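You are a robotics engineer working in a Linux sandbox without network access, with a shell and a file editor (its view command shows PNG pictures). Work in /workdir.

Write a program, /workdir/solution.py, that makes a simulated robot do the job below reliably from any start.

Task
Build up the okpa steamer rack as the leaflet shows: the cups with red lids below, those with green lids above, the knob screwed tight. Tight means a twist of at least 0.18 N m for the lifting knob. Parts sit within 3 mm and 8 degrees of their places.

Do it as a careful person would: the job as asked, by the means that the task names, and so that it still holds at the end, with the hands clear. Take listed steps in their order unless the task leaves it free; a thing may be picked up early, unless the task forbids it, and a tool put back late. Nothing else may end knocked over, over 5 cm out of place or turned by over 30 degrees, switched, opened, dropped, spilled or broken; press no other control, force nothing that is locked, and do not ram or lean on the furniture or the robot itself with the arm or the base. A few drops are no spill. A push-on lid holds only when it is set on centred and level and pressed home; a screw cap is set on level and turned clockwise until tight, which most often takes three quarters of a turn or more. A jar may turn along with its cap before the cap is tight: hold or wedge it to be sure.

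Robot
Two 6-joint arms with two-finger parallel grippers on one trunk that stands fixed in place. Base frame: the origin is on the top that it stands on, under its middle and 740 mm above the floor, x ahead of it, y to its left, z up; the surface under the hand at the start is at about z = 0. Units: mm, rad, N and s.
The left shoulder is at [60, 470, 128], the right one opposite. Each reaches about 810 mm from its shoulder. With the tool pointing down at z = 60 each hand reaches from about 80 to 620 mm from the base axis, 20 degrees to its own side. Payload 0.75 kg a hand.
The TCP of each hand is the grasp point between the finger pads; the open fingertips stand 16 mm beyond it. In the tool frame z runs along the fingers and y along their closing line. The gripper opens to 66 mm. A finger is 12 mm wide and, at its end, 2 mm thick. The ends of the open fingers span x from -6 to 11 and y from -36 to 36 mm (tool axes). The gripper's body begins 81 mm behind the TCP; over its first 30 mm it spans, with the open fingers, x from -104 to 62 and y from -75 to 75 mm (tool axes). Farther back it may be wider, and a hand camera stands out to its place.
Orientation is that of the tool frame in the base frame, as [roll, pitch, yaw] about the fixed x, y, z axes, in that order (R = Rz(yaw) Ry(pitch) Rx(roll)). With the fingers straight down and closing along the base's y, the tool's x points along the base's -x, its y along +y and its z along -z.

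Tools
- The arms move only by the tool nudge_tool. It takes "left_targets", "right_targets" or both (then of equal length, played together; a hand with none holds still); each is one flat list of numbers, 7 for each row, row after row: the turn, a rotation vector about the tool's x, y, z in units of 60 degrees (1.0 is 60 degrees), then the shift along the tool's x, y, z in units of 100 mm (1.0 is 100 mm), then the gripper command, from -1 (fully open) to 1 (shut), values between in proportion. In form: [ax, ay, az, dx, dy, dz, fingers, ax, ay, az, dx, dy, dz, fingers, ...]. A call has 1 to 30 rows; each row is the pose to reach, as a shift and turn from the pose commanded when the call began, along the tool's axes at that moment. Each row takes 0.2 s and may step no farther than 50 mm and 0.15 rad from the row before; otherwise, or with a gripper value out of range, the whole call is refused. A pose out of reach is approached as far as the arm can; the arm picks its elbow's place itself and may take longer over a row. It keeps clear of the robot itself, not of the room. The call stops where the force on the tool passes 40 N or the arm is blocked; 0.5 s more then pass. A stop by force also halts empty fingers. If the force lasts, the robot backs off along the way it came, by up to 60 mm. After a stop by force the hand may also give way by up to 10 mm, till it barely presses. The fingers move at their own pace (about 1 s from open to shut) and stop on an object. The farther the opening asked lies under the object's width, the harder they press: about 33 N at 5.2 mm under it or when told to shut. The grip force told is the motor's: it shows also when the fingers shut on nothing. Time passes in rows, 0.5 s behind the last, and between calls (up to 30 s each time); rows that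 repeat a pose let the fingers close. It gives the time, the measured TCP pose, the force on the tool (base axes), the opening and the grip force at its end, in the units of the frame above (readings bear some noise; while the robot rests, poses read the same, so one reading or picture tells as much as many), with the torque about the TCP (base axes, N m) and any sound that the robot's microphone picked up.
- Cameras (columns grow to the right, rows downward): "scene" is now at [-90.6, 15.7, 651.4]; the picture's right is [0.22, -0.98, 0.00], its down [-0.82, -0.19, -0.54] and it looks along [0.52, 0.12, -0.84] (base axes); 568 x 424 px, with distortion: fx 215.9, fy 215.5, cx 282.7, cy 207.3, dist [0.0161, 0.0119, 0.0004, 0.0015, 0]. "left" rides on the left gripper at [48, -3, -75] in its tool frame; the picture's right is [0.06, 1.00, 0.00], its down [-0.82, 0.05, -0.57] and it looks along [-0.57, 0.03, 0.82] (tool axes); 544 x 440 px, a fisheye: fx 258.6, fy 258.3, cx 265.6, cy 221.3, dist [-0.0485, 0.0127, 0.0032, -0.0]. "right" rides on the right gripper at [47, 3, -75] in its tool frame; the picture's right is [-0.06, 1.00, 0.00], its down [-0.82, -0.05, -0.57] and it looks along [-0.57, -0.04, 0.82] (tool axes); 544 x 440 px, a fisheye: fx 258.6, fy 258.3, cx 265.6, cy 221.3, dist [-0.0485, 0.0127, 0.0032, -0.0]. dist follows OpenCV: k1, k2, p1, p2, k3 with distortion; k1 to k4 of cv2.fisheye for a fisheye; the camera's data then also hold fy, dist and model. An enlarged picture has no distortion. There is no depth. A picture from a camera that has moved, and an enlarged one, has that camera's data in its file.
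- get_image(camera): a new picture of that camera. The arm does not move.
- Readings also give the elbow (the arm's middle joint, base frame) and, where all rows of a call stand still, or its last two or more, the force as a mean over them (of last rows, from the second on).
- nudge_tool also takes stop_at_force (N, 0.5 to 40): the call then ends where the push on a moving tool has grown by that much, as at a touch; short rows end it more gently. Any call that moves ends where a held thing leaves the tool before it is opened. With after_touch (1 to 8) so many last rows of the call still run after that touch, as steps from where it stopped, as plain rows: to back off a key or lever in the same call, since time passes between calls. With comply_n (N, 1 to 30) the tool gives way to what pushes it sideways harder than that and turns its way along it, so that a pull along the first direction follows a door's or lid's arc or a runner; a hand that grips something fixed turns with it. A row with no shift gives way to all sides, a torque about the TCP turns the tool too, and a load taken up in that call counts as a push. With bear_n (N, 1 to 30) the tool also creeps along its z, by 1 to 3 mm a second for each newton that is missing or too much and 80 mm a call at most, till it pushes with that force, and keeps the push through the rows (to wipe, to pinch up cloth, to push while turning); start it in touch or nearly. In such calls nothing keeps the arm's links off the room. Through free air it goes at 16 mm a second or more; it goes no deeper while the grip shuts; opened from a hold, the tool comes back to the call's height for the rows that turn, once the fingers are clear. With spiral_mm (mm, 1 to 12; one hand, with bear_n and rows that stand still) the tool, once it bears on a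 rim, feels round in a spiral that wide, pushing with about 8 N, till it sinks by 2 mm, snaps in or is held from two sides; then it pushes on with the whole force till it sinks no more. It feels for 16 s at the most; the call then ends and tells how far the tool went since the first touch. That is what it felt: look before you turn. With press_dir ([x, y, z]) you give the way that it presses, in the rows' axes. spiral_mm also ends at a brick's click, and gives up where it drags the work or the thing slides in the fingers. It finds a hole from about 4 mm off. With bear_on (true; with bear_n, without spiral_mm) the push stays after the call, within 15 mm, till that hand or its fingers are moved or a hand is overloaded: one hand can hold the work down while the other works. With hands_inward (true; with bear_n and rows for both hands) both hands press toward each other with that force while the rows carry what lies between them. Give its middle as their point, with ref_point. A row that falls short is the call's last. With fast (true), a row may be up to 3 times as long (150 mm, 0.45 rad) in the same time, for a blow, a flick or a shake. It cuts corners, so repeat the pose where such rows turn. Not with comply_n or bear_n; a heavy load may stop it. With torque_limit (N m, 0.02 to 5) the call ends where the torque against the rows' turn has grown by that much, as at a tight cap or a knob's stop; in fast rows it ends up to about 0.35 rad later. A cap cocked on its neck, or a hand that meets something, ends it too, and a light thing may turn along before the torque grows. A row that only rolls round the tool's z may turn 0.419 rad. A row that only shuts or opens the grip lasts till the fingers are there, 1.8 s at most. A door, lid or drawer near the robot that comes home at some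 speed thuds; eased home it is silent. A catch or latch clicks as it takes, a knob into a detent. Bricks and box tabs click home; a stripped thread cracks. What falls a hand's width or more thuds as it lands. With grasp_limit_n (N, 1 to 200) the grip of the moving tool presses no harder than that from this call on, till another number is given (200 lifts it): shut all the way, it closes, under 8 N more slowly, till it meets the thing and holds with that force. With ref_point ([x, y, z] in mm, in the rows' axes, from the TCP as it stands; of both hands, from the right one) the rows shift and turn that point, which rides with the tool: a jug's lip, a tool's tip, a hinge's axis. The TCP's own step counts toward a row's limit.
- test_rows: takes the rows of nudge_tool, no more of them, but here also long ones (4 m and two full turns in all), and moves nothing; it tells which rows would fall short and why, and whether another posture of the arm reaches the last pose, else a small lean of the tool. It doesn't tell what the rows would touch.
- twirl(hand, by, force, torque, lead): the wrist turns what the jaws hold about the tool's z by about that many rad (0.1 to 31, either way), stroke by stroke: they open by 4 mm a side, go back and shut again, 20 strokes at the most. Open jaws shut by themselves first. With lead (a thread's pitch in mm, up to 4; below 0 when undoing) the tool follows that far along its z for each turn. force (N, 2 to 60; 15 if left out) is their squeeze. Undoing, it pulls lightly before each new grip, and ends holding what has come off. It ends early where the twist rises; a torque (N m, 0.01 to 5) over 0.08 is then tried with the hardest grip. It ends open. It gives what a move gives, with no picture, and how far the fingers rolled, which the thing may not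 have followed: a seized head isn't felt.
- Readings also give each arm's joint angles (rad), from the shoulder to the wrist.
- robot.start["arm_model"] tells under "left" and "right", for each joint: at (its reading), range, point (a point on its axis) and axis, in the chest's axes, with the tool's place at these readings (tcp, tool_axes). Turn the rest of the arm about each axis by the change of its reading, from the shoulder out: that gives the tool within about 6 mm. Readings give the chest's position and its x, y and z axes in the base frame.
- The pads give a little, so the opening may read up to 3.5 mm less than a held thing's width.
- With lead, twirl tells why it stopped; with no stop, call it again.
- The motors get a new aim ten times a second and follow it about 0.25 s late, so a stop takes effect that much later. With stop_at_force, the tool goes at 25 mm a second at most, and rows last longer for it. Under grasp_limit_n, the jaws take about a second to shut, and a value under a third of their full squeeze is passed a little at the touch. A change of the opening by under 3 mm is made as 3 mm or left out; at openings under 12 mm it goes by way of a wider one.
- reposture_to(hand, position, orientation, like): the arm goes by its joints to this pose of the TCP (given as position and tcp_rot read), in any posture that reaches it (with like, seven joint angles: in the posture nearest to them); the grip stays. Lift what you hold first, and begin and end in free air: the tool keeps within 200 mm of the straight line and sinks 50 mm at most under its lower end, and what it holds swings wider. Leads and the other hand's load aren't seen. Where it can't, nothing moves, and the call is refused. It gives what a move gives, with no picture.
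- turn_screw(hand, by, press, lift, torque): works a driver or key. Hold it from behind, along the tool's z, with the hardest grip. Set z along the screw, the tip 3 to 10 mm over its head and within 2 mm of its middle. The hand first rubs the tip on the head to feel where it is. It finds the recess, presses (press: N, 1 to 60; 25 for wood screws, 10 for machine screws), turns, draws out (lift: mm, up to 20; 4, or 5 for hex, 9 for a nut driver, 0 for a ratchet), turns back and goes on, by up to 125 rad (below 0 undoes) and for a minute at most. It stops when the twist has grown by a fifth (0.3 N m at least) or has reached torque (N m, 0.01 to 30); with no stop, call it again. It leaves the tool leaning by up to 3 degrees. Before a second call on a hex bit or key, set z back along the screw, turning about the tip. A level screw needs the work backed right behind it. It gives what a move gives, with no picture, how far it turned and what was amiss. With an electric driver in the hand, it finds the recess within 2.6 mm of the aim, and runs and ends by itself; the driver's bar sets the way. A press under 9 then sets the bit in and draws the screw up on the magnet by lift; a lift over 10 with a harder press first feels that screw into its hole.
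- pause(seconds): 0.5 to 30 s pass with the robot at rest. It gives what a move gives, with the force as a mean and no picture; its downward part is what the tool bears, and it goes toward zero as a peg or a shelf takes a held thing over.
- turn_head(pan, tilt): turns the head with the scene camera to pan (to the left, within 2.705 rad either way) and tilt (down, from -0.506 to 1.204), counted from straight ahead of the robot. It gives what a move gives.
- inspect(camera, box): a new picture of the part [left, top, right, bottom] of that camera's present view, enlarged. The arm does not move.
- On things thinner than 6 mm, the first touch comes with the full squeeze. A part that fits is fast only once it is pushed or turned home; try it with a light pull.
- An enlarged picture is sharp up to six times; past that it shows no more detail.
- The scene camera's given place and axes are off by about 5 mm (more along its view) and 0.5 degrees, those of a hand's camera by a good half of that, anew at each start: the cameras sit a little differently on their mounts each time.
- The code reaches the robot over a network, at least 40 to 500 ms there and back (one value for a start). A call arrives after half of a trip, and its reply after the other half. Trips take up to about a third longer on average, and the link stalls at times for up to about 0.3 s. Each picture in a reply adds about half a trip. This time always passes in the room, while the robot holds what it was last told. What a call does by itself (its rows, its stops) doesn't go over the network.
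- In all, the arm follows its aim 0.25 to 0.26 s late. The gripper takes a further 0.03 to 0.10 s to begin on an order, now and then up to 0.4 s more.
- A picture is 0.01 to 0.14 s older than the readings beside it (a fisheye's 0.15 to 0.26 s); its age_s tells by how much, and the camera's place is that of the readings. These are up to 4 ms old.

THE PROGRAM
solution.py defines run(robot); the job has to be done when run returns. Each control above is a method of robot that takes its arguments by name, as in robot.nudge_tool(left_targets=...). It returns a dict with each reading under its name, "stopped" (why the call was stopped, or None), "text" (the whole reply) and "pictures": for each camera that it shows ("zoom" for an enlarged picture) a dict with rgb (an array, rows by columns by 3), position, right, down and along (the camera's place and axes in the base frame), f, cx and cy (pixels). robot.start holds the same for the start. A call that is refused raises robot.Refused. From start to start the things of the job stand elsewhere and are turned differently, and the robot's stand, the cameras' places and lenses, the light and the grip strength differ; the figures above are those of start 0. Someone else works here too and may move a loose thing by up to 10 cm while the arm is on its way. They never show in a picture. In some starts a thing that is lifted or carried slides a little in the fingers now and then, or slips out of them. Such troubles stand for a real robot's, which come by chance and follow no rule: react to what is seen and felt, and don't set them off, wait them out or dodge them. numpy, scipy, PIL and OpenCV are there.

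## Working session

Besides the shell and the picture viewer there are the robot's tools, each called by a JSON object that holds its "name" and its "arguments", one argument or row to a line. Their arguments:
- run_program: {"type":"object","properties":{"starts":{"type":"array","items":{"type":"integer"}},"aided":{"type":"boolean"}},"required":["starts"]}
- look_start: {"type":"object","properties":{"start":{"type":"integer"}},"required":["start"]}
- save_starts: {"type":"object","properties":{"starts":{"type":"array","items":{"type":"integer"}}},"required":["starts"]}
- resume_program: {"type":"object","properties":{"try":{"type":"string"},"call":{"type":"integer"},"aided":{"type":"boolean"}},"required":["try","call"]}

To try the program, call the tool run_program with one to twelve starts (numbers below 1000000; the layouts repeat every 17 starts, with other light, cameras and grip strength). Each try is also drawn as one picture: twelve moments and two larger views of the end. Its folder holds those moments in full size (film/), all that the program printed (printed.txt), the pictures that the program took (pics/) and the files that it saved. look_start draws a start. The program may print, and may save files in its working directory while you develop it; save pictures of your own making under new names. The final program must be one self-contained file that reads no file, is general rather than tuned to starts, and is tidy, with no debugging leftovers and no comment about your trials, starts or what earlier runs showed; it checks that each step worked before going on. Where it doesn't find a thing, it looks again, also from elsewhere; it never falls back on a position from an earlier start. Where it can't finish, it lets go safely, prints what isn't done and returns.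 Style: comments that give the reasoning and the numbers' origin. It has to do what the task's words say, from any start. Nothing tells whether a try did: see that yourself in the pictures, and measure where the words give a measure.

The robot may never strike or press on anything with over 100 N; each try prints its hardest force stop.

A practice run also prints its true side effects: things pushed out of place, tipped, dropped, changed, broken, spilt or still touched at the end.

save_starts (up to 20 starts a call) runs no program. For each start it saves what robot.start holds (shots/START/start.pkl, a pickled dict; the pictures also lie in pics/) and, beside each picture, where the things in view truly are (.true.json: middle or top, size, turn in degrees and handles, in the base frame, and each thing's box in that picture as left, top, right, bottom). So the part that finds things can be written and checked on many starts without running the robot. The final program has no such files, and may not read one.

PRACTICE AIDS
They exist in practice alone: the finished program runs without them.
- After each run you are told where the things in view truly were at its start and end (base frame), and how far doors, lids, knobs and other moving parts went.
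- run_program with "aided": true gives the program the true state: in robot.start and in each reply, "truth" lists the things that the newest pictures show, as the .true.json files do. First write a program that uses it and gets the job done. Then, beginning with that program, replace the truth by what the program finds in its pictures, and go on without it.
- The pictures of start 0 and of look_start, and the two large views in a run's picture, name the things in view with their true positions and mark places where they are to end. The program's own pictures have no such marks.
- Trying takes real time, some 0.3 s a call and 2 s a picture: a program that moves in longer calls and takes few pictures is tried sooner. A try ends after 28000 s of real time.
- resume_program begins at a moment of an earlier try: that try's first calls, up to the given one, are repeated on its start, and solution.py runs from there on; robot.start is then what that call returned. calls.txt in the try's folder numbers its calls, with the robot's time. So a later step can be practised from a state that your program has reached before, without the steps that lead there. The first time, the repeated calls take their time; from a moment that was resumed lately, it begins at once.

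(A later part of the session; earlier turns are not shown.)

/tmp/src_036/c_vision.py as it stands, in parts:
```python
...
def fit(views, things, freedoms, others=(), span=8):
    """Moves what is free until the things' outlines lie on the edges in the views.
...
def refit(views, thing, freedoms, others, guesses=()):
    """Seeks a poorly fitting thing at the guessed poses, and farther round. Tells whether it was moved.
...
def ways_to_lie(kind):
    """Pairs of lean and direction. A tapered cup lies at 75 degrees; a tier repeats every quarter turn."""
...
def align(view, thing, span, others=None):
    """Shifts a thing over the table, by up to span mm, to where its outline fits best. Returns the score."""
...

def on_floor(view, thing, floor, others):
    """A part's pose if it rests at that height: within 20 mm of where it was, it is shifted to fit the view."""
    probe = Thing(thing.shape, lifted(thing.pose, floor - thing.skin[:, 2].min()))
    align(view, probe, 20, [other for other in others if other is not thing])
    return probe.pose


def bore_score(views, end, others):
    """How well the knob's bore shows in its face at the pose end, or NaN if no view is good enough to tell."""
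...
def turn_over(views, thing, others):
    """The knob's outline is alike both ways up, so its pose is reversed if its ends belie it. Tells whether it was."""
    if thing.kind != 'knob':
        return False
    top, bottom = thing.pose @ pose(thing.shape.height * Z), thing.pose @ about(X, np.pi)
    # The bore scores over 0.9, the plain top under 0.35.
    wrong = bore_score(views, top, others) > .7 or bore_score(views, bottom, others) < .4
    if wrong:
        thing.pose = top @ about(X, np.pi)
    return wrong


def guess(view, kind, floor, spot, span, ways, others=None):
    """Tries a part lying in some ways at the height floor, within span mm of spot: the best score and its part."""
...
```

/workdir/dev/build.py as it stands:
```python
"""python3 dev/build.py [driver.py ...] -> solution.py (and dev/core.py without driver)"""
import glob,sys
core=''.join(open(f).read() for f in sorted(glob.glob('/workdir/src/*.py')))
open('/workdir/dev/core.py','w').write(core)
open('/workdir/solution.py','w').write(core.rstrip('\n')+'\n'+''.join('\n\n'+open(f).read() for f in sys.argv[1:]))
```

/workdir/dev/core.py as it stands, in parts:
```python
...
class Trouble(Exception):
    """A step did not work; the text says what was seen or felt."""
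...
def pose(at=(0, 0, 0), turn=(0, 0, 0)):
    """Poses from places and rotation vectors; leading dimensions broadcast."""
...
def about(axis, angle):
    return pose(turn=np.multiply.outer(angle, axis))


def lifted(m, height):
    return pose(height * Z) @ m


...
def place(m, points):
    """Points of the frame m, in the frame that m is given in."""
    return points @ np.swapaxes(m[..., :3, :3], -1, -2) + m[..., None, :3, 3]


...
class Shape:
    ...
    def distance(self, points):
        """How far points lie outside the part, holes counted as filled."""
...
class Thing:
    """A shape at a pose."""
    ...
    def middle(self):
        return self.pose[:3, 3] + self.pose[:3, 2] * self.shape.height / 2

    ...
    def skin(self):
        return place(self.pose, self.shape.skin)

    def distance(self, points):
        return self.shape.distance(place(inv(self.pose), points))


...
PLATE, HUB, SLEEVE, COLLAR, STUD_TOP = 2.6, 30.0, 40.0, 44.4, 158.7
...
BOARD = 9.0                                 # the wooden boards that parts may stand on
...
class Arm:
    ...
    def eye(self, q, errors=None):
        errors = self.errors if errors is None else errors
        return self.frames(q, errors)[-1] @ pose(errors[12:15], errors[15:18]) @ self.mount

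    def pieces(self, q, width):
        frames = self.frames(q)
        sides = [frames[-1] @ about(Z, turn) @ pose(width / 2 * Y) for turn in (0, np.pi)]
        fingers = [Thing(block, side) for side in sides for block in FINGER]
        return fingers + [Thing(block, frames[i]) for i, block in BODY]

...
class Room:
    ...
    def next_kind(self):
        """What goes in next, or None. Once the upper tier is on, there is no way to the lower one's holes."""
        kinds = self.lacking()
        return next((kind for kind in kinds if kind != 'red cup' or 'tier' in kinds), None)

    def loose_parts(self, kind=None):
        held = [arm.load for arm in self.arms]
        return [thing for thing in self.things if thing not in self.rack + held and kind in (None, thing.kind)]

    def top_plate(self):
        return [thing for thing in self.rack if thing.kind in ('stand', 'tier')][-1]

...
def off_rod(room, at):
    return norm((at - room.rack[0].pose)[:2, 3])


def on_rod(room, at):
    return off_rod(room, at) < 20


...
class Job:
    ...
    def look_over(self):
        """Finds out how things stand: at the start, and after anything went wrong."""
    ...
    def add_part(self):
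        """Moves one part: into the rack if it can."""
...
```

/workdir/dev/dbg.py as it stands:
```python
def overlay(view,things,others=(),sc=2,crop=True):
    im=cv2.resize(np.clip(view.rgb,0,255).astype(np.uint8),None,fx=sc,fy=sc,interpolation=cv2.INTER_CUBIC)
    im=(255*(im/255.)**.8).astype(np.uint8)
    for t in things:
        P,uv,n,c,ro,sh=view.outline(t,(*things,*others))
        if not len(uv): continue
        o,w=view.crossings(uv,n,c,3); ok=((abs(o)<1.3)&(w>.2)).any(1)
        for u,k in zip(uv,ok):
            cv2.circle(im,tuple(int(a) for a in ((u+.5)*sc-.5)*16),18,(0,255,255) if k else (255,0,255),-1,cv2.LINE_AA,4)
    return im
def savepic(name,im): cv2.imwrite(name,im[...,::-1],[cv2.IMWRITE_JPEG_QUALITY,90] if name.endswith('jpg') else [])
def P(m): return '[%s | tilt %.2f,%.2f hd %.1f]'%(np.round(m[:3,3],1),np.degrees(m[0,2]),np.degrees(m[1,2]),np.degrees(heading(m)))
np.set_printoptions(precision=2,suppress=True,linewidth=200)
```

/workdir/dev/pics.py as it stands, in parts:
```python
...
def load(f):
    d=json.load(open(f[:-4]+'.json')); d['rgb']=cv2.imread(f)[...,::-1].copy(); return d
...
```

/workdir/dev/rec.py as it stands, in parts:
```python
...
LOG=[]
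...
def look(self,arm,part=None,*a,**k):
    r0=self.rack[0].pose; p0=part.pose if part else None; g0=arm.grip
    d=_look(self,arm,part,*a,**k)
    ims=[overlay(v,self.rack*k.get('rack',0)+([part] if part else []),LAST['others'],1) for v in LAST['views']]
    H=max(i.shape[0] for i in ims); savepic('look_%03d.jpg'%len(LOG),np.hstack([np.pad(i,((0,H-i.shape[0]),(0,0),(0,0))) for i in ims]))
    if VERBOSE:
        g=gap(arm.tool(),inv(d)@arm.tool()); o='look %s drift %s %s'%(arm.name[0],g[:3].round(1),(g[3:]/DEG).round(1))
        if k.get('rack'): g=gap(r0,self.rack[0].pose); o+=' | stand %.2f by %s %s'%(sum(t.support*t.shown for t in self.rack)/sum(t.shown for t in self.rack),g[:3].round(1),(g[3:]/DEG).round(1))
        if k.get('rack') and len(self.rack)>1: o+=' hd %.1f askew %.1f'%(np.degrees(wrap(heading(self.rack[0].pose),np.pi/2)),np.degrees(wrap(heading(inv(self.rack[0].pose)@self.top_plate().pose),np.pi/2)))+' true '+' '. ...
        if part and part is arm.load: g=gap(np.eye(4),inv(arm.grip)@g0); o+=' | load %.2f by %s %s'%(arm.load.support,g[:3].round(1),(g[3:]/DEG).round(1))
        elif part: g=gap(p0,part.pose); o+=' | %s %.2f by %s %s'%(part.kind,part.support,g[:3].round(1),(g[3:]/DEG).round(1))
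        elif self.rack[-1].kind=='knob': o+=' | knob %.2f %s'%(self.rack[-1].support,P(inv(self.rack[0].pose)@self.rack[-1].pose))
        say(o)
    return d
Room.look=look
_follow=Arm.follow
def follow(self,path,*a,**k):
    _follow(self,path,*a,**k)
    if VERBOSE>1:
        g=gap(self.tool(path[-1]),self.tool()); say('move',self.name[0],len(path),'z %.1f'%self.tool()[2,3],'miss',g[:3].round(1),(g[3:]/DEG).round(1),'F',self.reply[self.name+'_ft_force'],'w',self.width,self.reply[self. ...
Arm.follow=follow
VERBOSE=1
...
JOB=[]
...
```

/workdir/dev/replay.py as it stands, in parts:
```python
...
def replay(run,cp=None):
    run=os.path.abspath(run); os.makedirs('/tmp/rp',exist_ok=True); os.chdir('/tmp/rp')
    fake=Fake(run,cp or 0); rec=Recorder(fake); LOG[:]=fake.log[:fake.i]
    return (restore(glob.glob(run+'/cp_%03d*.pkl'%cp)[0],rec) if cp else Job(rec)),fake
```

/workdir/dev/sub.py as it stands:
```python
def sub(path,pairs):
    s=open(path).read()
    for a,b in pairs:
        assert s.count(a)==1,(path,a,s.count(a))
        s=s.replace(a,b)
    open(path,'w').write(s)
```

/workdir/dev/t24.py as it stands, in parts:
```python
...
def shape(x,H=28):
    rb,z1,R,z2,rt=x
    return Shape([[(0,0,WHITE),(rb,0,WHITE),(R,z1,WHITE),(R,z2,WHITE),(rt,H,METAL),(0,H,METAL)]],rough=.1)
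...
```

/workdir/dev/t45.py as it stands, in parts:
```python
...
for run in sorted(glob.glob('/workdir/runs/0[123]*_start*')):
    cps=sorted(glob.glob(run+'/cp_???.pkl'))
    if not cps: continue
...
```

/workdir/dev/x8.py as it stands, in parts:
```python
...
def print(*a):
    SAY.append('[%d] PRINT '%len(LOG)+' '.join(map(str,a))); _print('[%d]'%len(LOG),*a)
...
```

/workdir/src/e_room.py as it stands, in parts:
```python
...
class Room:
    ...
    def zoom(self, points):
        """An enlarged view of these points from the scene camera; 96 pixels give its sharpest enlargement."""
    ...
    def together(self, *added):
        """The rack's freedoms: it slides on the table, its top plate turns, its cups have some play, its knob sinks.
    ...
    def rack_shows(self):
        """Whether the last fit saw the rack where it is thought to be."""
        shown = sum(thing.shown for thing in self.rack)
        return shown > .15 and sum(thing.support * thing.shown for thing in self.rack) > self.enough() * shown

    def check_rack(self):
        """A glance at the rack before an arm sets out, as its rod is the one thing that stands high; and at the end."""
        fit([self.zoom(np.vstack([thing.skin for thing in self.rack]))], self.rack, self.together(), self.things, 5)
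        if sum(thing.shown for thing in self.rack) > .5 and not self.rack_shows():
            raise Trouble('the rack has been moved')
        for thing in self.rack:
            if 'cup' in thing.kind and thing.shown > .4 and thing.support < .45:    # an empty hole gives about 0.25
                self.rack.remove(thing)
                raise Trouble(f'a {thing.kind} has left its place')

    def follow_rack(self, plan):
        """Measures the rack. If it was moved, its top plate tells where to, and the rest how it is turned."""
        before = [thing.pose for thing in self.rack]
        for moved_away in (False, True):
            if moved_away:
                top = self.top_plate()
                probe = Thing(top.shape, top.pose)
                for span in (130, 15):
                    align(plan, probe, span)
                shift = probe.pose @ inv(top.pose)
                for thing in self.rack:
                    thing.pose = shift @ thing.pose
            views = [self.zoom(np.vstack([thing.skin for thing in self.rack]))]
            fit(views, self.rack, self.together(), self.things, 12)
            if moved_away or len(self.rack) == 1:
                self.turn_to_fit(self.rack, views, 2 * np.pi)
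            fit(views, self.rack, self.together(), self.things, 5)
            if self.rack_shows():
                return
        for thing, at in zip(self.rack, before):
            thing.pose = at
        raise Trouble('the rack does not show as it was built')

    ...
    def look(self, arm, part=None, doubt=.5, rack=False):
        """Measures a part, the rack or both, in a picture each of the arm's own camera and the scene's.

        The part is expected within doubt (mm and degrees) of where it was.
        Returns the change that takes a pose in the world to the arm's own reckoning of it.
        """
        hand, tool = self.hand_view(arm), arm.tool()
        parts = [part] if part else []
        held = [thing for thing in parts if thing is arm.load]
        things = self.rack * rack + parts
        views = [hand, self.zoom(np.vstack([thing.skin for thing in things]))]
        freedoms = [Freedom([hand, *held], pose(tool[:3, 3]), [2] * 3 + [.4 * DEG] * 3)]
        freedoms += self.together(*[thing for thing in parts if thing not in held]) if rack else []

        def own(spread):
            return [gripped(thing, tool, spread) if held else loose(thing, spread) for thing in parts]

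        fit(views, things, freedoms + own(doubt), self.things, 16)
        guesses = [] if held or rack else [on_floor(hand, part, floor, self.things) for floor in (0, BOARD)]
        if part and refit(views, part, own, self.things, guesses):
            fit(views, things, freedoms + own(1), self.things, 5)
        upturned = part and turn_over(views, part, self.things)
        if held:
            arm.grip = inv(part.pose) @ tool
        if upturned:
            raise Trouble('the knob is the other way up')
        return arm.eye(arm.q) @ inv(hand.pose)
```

View /tmp/m.png

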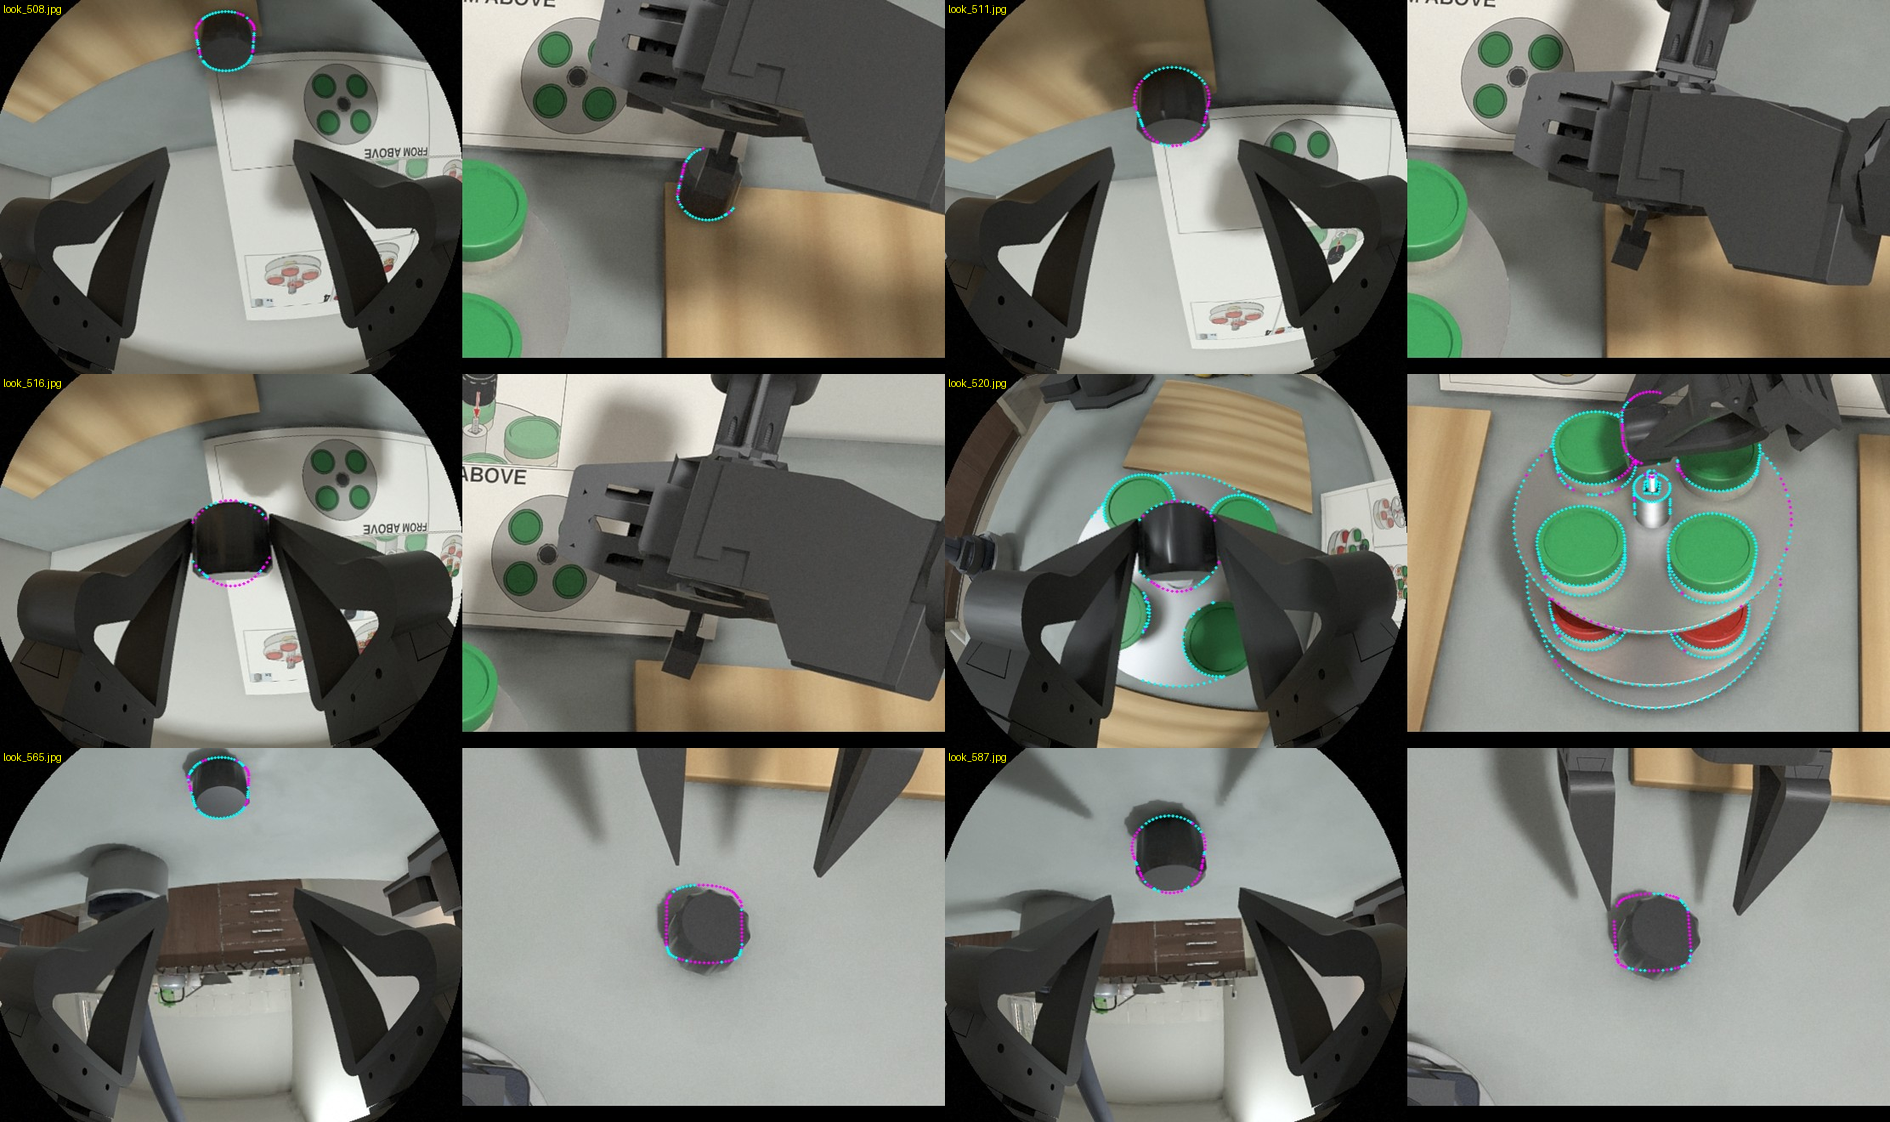

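```bash
cd /workdir && rm -rf /tmp/src_038 && cp -r src /tmp/src_038 && PYTHONPATH=$PYTHONPATH:dev python3 - <<'E'
from sub import sub
sub('src/c_vision.py',[('''def on_floor(view, thing, floor, others):
    """A part's pose if it rests at that height: within 20 mm of where it was, it is shifted to fit the view."""
    probe = Thing(thing.shape, lifted(thing.pose, floor - thing.skin[:, 2].min()))
    align(view, probe, 20, [other for other in others if other is not thing])
    return probe.pose
''','''def on_floors(view, thing, others):
    """Poses for a part that rests on the table or on a board, shifted by up to 20 mm to fit the view."""
    others, poses = [other for other in others if other is not thing], []
    for floor in (0, BOARD):
        probe = Thing(thing.shape, lifted(thing.pose, floor - thing.skin[:, 2].min()))
        align(view, probe, 20, others)
        poses.append(probe.pose)
        if thing.kind == 'knob':        # seen on a slant from afar, it looks much the same standing and lying
            standing, *lying = ways_to_lie('knob')
            ways = lying if abs(thing.pose[2, 2]) > .7 else [standing]
            poses.append(guess(view, 'knob', floor, thing.middle, 20, ways, others)[1].pose)
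    return poses
'''),
('''    """The knob's outline is alike both ways up, so its pose is reversed if its ends belie it. Tells whether it was."""
    if thing.kind != 'knob':
        return False
    top, bottom = thing.pose @ pose(thing.shape.height * Z), thing.pose @ about(X, np.pi)
    # The bore scores over 0.9, the plain top under 0.35.
    wrong = bore_score(views, top, others) > .7 or bore_score(views, bottom, others) < .4
    if wrong:
        thing.pose = top @ about(X, np.pi)
    return wrong
''','''    """The knob's outline is alike both ways up, so its pose is reversed if its ends belie it."""
    if thing.kind == 'knob':
        top, bottom = thing.pose @ pose(thing.shape.height * Z), thing.pose @ about(X, np.pi)
        # The bore scores over 0.9, the plain top under 0.35.
        if bore_score(views, top, others) > .7 or bore_score(views, bottom, others) < .4:
            thing.pose = top @ about(X, np.pi)
''')])
sub('src/e_room.py',[('''        guesses = [] if held or rack else [on_floor(hand, part, floor, self.things) for floor in (0, BOARD)]
        if part and refit(views, part, own, self.things, guesses):
            fit(views, things, freedoms + own(1), self.things, 5)
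        upturned = part and turn_over(views, part, self.things)
        if held:
            arm.grip = inv(part.pose) @ tool
        if upturned:
            raise Trouble('the knob is the other way up')
        return arm.eye(arm.q) @ inv(hand.pose)
''','''        if part:
            axis = part.pose[:3, 2]
            if refit(views, part, own, self.things, [] if held or rack else on_floors(hand, part, self.things)):
                fit(views, things, freedoms + own(1), self.things, 5)
            turn_over(views, part, self.things)
            if held:
                arm.grip = inv(part.pose) @ tool
            if axis @ part.pose[:3, 2] < .5:
                raise Trouble(f'the {part.kind} is another way up than it seemed')
        return arm.eye(arm.q) @ inv(hand.pose)
'''),
('''    def check_rack(self):
        """A glance at the rack before an arm sets out, as its rod is the one thing that stands high; and at the end."""
        fit([self.zoom(np.vstack([thing.skin for thing in self.rack]))], self.rack, self.together(), self.things, 5)
        if sum(thing.shown for thing in self.rack) > .5 and not self.rack_shows():
            raise Trouble('the rack has been moved')
        for thing in self.rack:
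            if 'cup' in thing.kind and thing.shown > .4 and thing.support < .45:    # an empty hole gives about 0.25
                self.rack.remove(thing)
                raise Trouble(f'a {thing.kind} has left its place')
''','''    def strike_off(self, views):
        """Drops the cups that the last fit did not see, if the rack shows well without them. Tells whether it did."""
        whole = self.rack
        # An empty hole gives a support of about 0.25.
        strays = [thing for thing in whole if 'cup' in thing.kind and thing.shown > .4 and thing.support < .45]
        if strays:
            self.rack = [thing for thing in whole if thing not in strays]
            fit(views, self.rack, self.together(), [thing for thing in self.things if thing not in strays], 5)
            if not self.rack_shows():
                self.rack = whole
        return self.rack is not whole

    def check_rack(self):
        """A glance at the rack before an arm sets out, as its rod is the one thing that stands high; and at the end."""
        views = [self.zoom(np.vstack([thing.skin for thing in self.rack]))]
        fit(views, self.rack, self.together(), self.things, 5)
        if self.strike_off(views):
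            raise Trouble('a cup has left its place')
        if sum(thing.shown for thing in self.rack) > .5 and not self.rack_shows():
            raise Trouble('the rack has been moved')
'''),
('''            if self.rack_shows():
                return
        for thing, at in zip(self.rack, before):''','''            if self.strike_off(views) or self.rack_shows():
                return
        for thing, at in zip(self.rack, before):''')])
E
grep -n "on_floor\b\|turn_over" src/*.py dev/*.py | head; python3 dev/build.py dev/dbg.py dev/rec.py dev/x8.py; cat dev/replay.py; cat dev/x16.py
```

```text
src/c_vision.py:306:def turn_over(views, thing, others):
src/e_room.py:183:            turn_over(views, thing, self.things)
src/e_room.py:335:            turn_over(views, part, self.things)
dev/core.py:582:def on_floor(view, thing, floor, others):
dev/core.py:600:def turn_over(views, thing, others):
dev/core.py:1105:            turn_over(views, thing, self.things)
dev/core.py:1242:        guesses = [] if held or rack else [on_floor(hand, part, floor, self.things) for floor in (0, BOARD)]
dev/core.py:1245:        upturned = part and turn_over(views, part, self.things)
dev/t40.py:25:_turn=R.turn_over; R.turn_over=probe; R.VERBOSE=0; R.say=lambda *a:None; R.savepic=lambda *a:None
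"""offline replay of a run: from replay import *; job,rec=replay('runs/008_start46', cp=None)"""
import sys,glob,json,os,pickle
sys.path.insert(0,'/workdir/dev')
exec(open('/workdir/dev/core.py').read()); exec(open('/workdir/dev/dbg.py').read()); exec(open('/workdir/dev/rec.py').read())
class End(Exception): pass
class Fake:
    class Refused(Exception): pass
    def __init__(s,run,at=0):
        s.run=run; s.log=pickle.load(open(run+'/log.pkl','rb')); s.i=at
        s.files=sorted(glob.glob(run+'/pics/*.png'),key=lambda f:(int(os.path.basename(f).split('_')[0]),f)); s.byc={}
        k=len(s.files)-sum(len(r['pictures']) for n,kw,r in s.log)
        for i,(n,kw,r) in enumerate(s.log):
            for c in r['pictures']: s.byc[i,c]=s.files[k]; k+=1
        s.start=s.first()
    def rgb(s,f): return cv2.imread(f)[...,::-1].copy()
    def first(s):
        st=pickle.load(open(s.run+'/start.pkl','rb'))
        for c,p in st['pictures'].items():
            f=glob.glob(s.run+'/pics/000_%s.png'%c)
            if f: p['rgb']=s.rgb(f[0])
        return st
    def __getattr__(s,name):
        def call(**kw):
            if s.i>=len(s.log) or s.log[s.i][0]!=name: raise End('log has %s at %d, asked %s'%(s.log[s.i][0] if s.i<len(s.log) else None,s.i,name))
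            r=dict(s.log[s.i][2]); r['pictures']={c:dict(p,rgb=s.rgb(s.byc[s.i,c])) for c,p in r['pictures'].items()}; s.i+=1
            return r
        return call
def replay(run,cp=None):
    run=os.path.abspath(run); os.makedirs('/tmp/rp',exist_ok=True); os.chdir('/tmp/rp')
    fake=Fake(run,cp or 0); rec=Recorder(fake); LOG[:]=fake.log[:fake.i]
    return (restore(glob.glob(run+'/cp_%03d*.pkl'%cp)[0],rec) if cp else Job(rec)),fake
RESUME='/workdir/dev/cp_611x.pkl'
```

```bash
cd /workdir && cat > /tmp/t1.py <<'E'
import sys; sys.path.insert(0,'/workdir/dev')
from replay import *; import replay as RP
job,fake=replay('/workdir/runs/038_start146', 568); RP.JOB[:]=[job]
try: job.look_over()
except (End,Trouble) as e: print('END',type(e),e)
print([(t.kind,round(t.support,2),round(t.shown,2)) for t in job.room.rack]); print([(t.kind,t.middle.round(),round(t.support,2)) for t in job.room.loose_parts()])
job,fake=replay('/workdir/runs/038_start140', 504); RP.JOB[:]=[job]
import time; t=time.process_time()
try: job.add_part()
except (End,Trouble) as e: print('END',type(e),e)
print([(t.kind,P(t.pose),round(t.support,2)) for t in job.room.loose_parts()], time.process_time()-t)
E
python3 /tmp/t1.py 2>&1 | cut -c1-260
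```

```text
[580] ACCEPT? green cup 0.28 [[-0.1 -0.1  2.9] | tilt -0.19,0.96 hd 0.0]
END <class 'replay.End'> log has pause at 582, asked inspect
[('stand', np.float32(0.88), 0.26), ('tier', np.float32(0.94), 0.15), ('red cup', np.float32(0.97), 0.51), ('red cup', np.float32(0.95), 0.62), ('red cup', np.float32(0.92), 0.29), ('red cup', np.float32(0.86), 0.2), ('sleeve', 0.0, 0.0), ('tier', np.float32(0
[('knob', array([491.,  10.,  18.]), np.float32(0.84)), ('green cup', array([172.,  44.,  23.]), np.float32(0.97))]
[508] look r drift [ 0.7 -1.5  0.6] [-0.1 -0.  -0. ] | knob 0.77 by [-0.3 -0.7  0.1] [ 0.   0.  -0.2]
END <class 'replay.Trouble'> the knob is another way up than it seemed
[('knob', '[[ 502.4 -136.8    8.8] | tilt 0.03,-0.08 hd 0.0]', np.float32(0.96))] 2.5909486689999994
```

```bash
cd /workdir && python3 - <<'E'
import pickle
L=pickle.load(open('/workdir/runs/038_start146/log.pkl','rb'))
print(L[564][1])
E
cp solution.py /tmp/sol_logged.py
cat > solution.py <<'E'
def run(robot):
    r = robot.nudge_tool(left_targets=[0, 0, 0, 0, 0, 0, -1], grasp_limit_n=200)
    print(r['time_s'], r['left_position'], [l for l in r['text'].split('\n') if 'heard' in l])
    r = robot.pause(seconds=1)
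    print(r['time_s'], r['left_position'], [l for l in r['text'].split('\n') if 'heard' in l])
E
```

```text
{'left_targets': [-8.03867927135524e-18, -7.809573877135271e-19, 1.9976086432611173e-17, 0.0, 0.0, 0.0, -1.0], 'grasp_limit_n': 200}
```

{"name": "resume_program", "arguments": {
  "try": "038_start146",
  "call": 564
}}

```text
start 146: the program ran to its end; ended at 643 s after 2 calls; force stops 0; side effects: steam high is still touched; picture: runs/039_start146/film.png
truly, at the start (base frame, mm): steamer stand middle [274.0, -39.0, 80.0], turned 4.0 degrees; steamer tier middle [444.0, 298.0, 24.0], turned -180.0 degrees; red okpa cup middle [276.0, 244.0, 35.0], turned -113.0 degrees; red okpa cup middle [240.0, -367.0, 35.0], turned -142.0 degrees; red okpa cup middle [33.0, 331.0, 26.0], turned 79.0 degrees; red okpa cup middle [356.0, -228.0, 35.0], turned 2.0 degrees; steamer tier middle [445.0, -404.0, 24.0], turned -12.0 degrees; green okpa cup middle [252.0, -459.0, 35.0], turned -115.0 degrees; green okpa cup middle [75.0, 167.0, 26.0], turned 152.0 degrees; green okpa cup middle [211.0, -223.0, 35.0], turned -95.0 degrees; green okpa cup middle [365.0, 134.0, 35.0], turned -30.0 degrees; spacer sleeve middle [489.0, 77.0, 20.0], turned 175.0 degrees; lifting knob middle [489.0, 4.0, 14.0], turned -97.0 degrees; yellow t-shirt middle [300.0, 544.0, 35.0], its own corners (two of the hem, then the upper outer ends) [[295.0, 463.0, 2.0], [277.0, 539.0, 1.0], [398.0, 560.0, 1.0], [227.0, 483.0, 3.0]], the middle of its top edge [353.0, 636.0, 2.0], 17% lying open; right cup board middle [347.0, -340.0, 5.0], turned -90.0 degrees; left cup board middle [365.0, 256.0, 5.0], turned -89.0 degrees
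truly, at the end (base frame, mm): steamer stand middle [274.0, -40.0, 80.0], turned 4.0 degrees; steamer tier middle [274.0, -39.0, 60.0], turned 93.0 degrees; red okpa cup middle [230.0, 1.0, 44.0], turned -143.0 degrees; red okpa cup middle [318.0, -79.0, 44.0], turned -127.0 degrees; red okpa cup middle [235.0, -85.0, 44.0], turned 32.0 degrees; steamer tier middle [274.0, -39.0, 130.0], turned 94.0 degrees; green okpa cup middle [318.0, -78.0, 114.0], turned -25.0 degrees; green okpa cup middle [313.0, 5.0, 114.0], turned -146.0 degrees; green okpa cup middle [236.0, -84.0, 114.0], turned -92.0 degrees; green okpa cup middle [230.0, 0.0, 114.0], turned -47.0 degrees; spacer sleeve middle [275.0, -40.0, 95.0], turned 146.0 degrees; lifting knob middle [489.0, 4.0, 14.0], turned -97.0 degrees; left cup board middle [365.0, 256.0, 5.0], turned -89.0 degrees; right cup board middle [347.0, -340.0, 5.0], turned -90.0 degrees; steamer leaflet middle [640.0, -50.0, 133.0], turned -90.0 degrees
641.0 [317.3, 11.6, 138.8] []
642.6 [317.2, 11.6, 138.5] []
```

```bash
cd /workdir && cp /tmp/sol_logged.py solution.py && cat > /tmp/t2.py <<'E'
import sys; sys.path.insert(0,'/workdir/dev')
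from replay import *; import replay as RP
RP.say=lambda *a:None; RP.savepic=lambda *a:None; RP.checkpoint=lambda *a:None; RP.overlay=lambda v,*a:np.zeros((2,2,3)); RP.VERBOSE=0
_lg=Job.let_go
def lg(self,arm,goal):
    if 'cup' in arm.load.kind and on_rod(self.room,self.room.top_plate().pose) and off_rod(self.room,goal)<65:
        tier=self.room.top_plate(); f=arm.pieces(arm.q,66)[:4]
        pts=np.vstack([place(inv(tier.pose),p.skin) for p in f]); low=pts[:,2].min()-PLATE
        hub=np.hypot(pts[:,0],pts[:,1])[pts[:,2]<HUB].min()-11.9
        g=arm.grip; lean=np.degrees(np.arctan2(np.cross(g[:3,2],g[:3,1])[2],-g[2,2]))
        nb=min([o.distance(np.vstack([p.skin for p in f])).min() for o in self.room.rack if 'cup' in o.kind] or [99])
        print(RUN[-3:],len(LOG),arm.load.kind[0],arm.name[0],'lean %3.0f'%lean,'grip',g[:3,3].round(1),'cup above seat %.1f'%(arm.load.pose-goal)[2,3],'finger above plate %.1f hub %.1f cups %.1f'%(low,hub,nb),flush=True)
    _lg(self,arm,goal)
Job.let_go=lg
for RUN in sys.argv[1:]:
    for f in sorted(glob.glob(RUN+'/cp_???.pkl')):
        cp=int(f[-7:-4])
        job,fake=replay(RUN,cp); RP.JOB[:]=[job]
        if job.room.next_kind() and 'cup' in job.room.next_kind():
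            try: job.add_part()
            except (End,Trouble) as e: print(RUN[-3:],cp,'END',e)
E
(python3 /tmp/t2.py /workdir/runs/038_start{146,131,133} > /tmp/o1.txt 2>&1 &  python3 /tmp/t2.py /workdir/runs/038_start{134,136,137} > /tmp/o2.txt 2>&1; wait); cat /tmp/o1.txt /tmp/o2.txt | cut -c1-160
```

```text
146 197 r r lean  15 grip [ 0.1 -0.2 48.7] cup above seat 0.4 finger above plate 2.3 hub 19.6 cups 99.0
146 257 r l lean  14 grip [-0.8 -1.  50. ] cup above seat 0.8 finger above plate 4.2 hub 20.1 cups 53.7
146 288 r r lean  30 grip [ 0.3  0.  49.7] cup above seat 0.5 finger above plate 3.8 hub 34.4 cups 30.3
146 322 r l lean -15 grip [-0.1 -0.9 47.4] cup above seat 0.3 finger above plate 1.0 hub 18.6 cups 14.8
146 476 g r lean  -2 grip [-1.2  0.3 45.1] cup above seat -0.2 finger above plate -0.8 hub 31.5 cups 47.8
146 507 g l lean  15 grip [-0.7 -0.7 48.6] cup above seat 0.4 finger above plate 2.3 hub 27.9 cups 42.0
146 536 g r lean  15 grip [-0.8  0.  50.6] cup above seat 0.4 finger above plate 4.2 hub 24.4 cups 32.1
146 564 g l lean  29 grip [ 1.   0.8 48.5] cup above seat 0.3 finger above plate 2.4 hub 27.2 cups 15.1
146 540 END the green cup does not sit in its place
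146 621 END a cup has left its place
146 635 END a cup has left its place
146 650 END a cup has left its place
146 688 g l lean  15 grip [ 1.5 -1.2 51.6] cup above seat 0.3 finger above plate 3.3 hub 20.1 cups 51.7
146 742 g r lean  41 grip [-1.1  1.2 52.4] cup above seat -0.1 finger above plate 5.1 hub 34.3 cups 18.4
146 794 g l lean  44 grip [-1.1  1.3 48.3] cup above seat 0.4 finger above plate 3.1 hub 23.9 cups 15.9
146 854 g r lean -41 grip [ 2.1 -0.1 52.6] cup above seat 0.6 finger above plate 7.4 hub 31.5 cups 15.5
131 136 END the left arm stopped short: stopped in row 7 (left hand): the held thing left the tool; the commanded pose is now the measured one
131 207 r l lean -15 grip [-0.5 -0.8 50.6] cup above seat -0.2 finger above plate 3.6 hub 15.4 cups 99.0
131 239 r r lean -30 grip [-1.   1.1 51.2] cup above seat -0.3 finger above plate 4.4 hub 9.5 cups 50.3
131 269 r l lean  54 grip [-6.1 -0.1 51.8] cup above seat 0.3 finger above plate 7.5 hub 20.1 cups 17.0
131 320 r r lean  45 grip [ 1.6 -0.2 48.5] cup above seat 1.5 finger above plate 4.7 hub 20.7 cups 15.1
131 424 g l lean   0 grip [ 0.4 -1.1 49.3] cup above seat 1.1 finger above plate 4.7 hub 16.4 cups 52.9
131 453 g r lean  30 grip [ 0.5  0.  49.7] cup above seat -1.0 finger above plate 2.0 hub 25.4 cups 40.7
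131 482 g r lean  45 grip [ 0.7 -1.2 47.5] cup above seat 0.6 finger above plate 2.6 hub 23.0 cups 14.8
131 538 g l lean  14 grip [-1.  -2.3 46. ] cup above seat 0.4 finger above plate -0.2 hub 10.6 cups 9.1
133 165 r r lean  15 grip [ 0.8 -0.  48.3] cup above seat -0.7 finger above plate 1.0 hub 19.0 cups 99.0
133 196 r l lean  14 grip [ 1.8 -0.1 50.5] cup above seat 1.4 finger above plate 5.1 hub 18.5 cups 55.6
133 226 r r lean  31 grip [ 0.2 -0.3 47.9] cup above seat 0.2 finger above plate 1.7 hub 10.7 cups 8.6
133 267 r l lean -32 grip [ 0.7  0.4 50.2] cup above seat -0.1 finger above plate 3.5 hub 28.4 cups 14.6
133 385 g l lean  14 grip [-0.6  1.1 52.5] cup above seat 1.2 finger above plate 7.2 hub 26.9 cups 55.5
133 418 g r lean  16 grip [-1.1  0.7 48.7] cup above seat 0.3 finger above plate 2.4 hub 8.2 cups 11.2
133 449 g r lean  -1 grip [ 0.3  1.2 47.3] cup above seat 0.7 finger above plate 2.0 hub 15.9 cups 13.2
133 477 g l lean  29 grip [-0.1  0.6 51.3] cup above seat 2.3 finger above plate 7.2 hub 17.5 cups 16.3
134 157 r l lean  14 grip [ 0.4  0.2 51.5] cup above seat 0.2 finger above plate 4.9 hub 18.5 cups 99.0
134 186 r l lean  31 grip [-0.5 -1.3 51.2] cup above seat 0.5 finger above plate 5.3 hub 28.2 cups 17.5
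134 214 r l lean  14 grip [ 2.1 -0.3 50.7] cup above seat 0.3 finger above plate 4.3 hub 20.1 cups 14.8
134 253 r r lean  29 grip [-0.4 -1.3 48.5] cup above seat 0.0 finger above plate 1.8 hub 33.2 cups 19.5
134 373 g r lean  14 grip [ 0.8  1.1 47.6] cup above seat 0.2 finger above plate 1.2 hub 36.7 cups 49.7
134 406 g l lean  -1 grip [ 1.  -0.6 50.2] cup above seat 0.0 finger above plate 3.9 hub 35.0 cups 29.6
134 439 g r lean  29 grip [-1.8 -0.8 48.3] cup above seat -0.0 finger above plate 1.3 hub 27.8 cups 14.8
134 490 g l lean  42 grip [-1.  -0.3 49.6] cup above seat -0.1 finger above plate 3.7 hub 17.3 cups 13.9
136 162 r l lean  15 grip [-0.5 -0.9 49.9] cup above seat 1.0 finger above plate 4.0 hub 17.4 cups 99.0
136 191 r l lean  30 grip [-0.3  1.1 49.1] cup above seat -0.1 finger above plate 2.6 hub 17.1 cups 13.0
136 220 r l lean -15 grip [ 1.2 -0.3 50.5] cup above seat 1.0 finger above plate 4.0 hub 16.3 cups 49.1
136 248 r r lean  55 grip [-0.1 -0.5 48.6] cup above seat 0.2 finger above plate 4.5 hub 13.9 cups 12.7
136 369 g l lean  -1 grip [-0.5 -0.8 48. ] cup above seat -0.0 finger above plate 2.3 hub 16.7 cups 50.9
136 408 g l lean  14 grip [ 0.6  0.3 47.7] cup above seat -0.5 finger above plate 0.3 hub 20.7 cups 30.5
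136 447 g l lean  -2 grip [-0.7 -1.3 47.3] cup above seat 0.1 finger above plate 1.6 hub 44.0 cups 21.4
136 476 g r lean  46 grip [-0.2  0.5 49.6] cup above seat 0.3 finger above plate 4.8 hub 14.7 cups 14.0
137 152 r l lean  15 grip [-0.9  0.4 47.8] cup above seat 0.3 finger above plate 1.5 hub 18.0 cups 99.0
137 181 r r lean  31 grip [-0.2 -0.7 48.9] cup above seat 1.0 finger above plate 3.6 hub 24.6 cups 14.8
137 209 r r lean  30 grip [-0.  -0.6 50. ] cup above seat 0.4 finger above plate 3.5 hub 9.9 cups 7.9
137 243 r l lean -17 grip [-0.6 -0.6 50.4] cup above seat -1.3 finger above plate 2.5 hub 17.8 cups 14.3
137 400 g l lean  -0 grip [-0.  -0.2 49.9] cup above seat -0.1 finger above plate 3.9 hub 15.5 cups 52.4
137 442 g l lean  15 grip [-0.2  0.4 49.8] cup above seat 0.3 finger above plate 3.6 hub 27.9 cups 14.5
137 446 END log has nudge_tool at 474, asked get_image
137 514 g r lean  45 grip [ 0.1 -0.2 50.8] cup above seat 1.1 finger above plate 6.6 hub 14.8 cups 15.3
```

```bash
cd /workdir && python3 dev/build.py && wc -l solution.py && awk 'length>120' solution.py | wc -l && grep -nE "open\(|pickle|say\(|truth|imwrite|RESUME" solution.py; python3 -c "import ast,sys; ast.parse(open('solution.py').read()); print('ok')"; md5sum solution.py; cp solution.py /tmp/sol_clean_040.py
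```

```text
1841 solution.py
0
ok
6206c6c3af82a01b90669ef6754c9fda  solution.py
```

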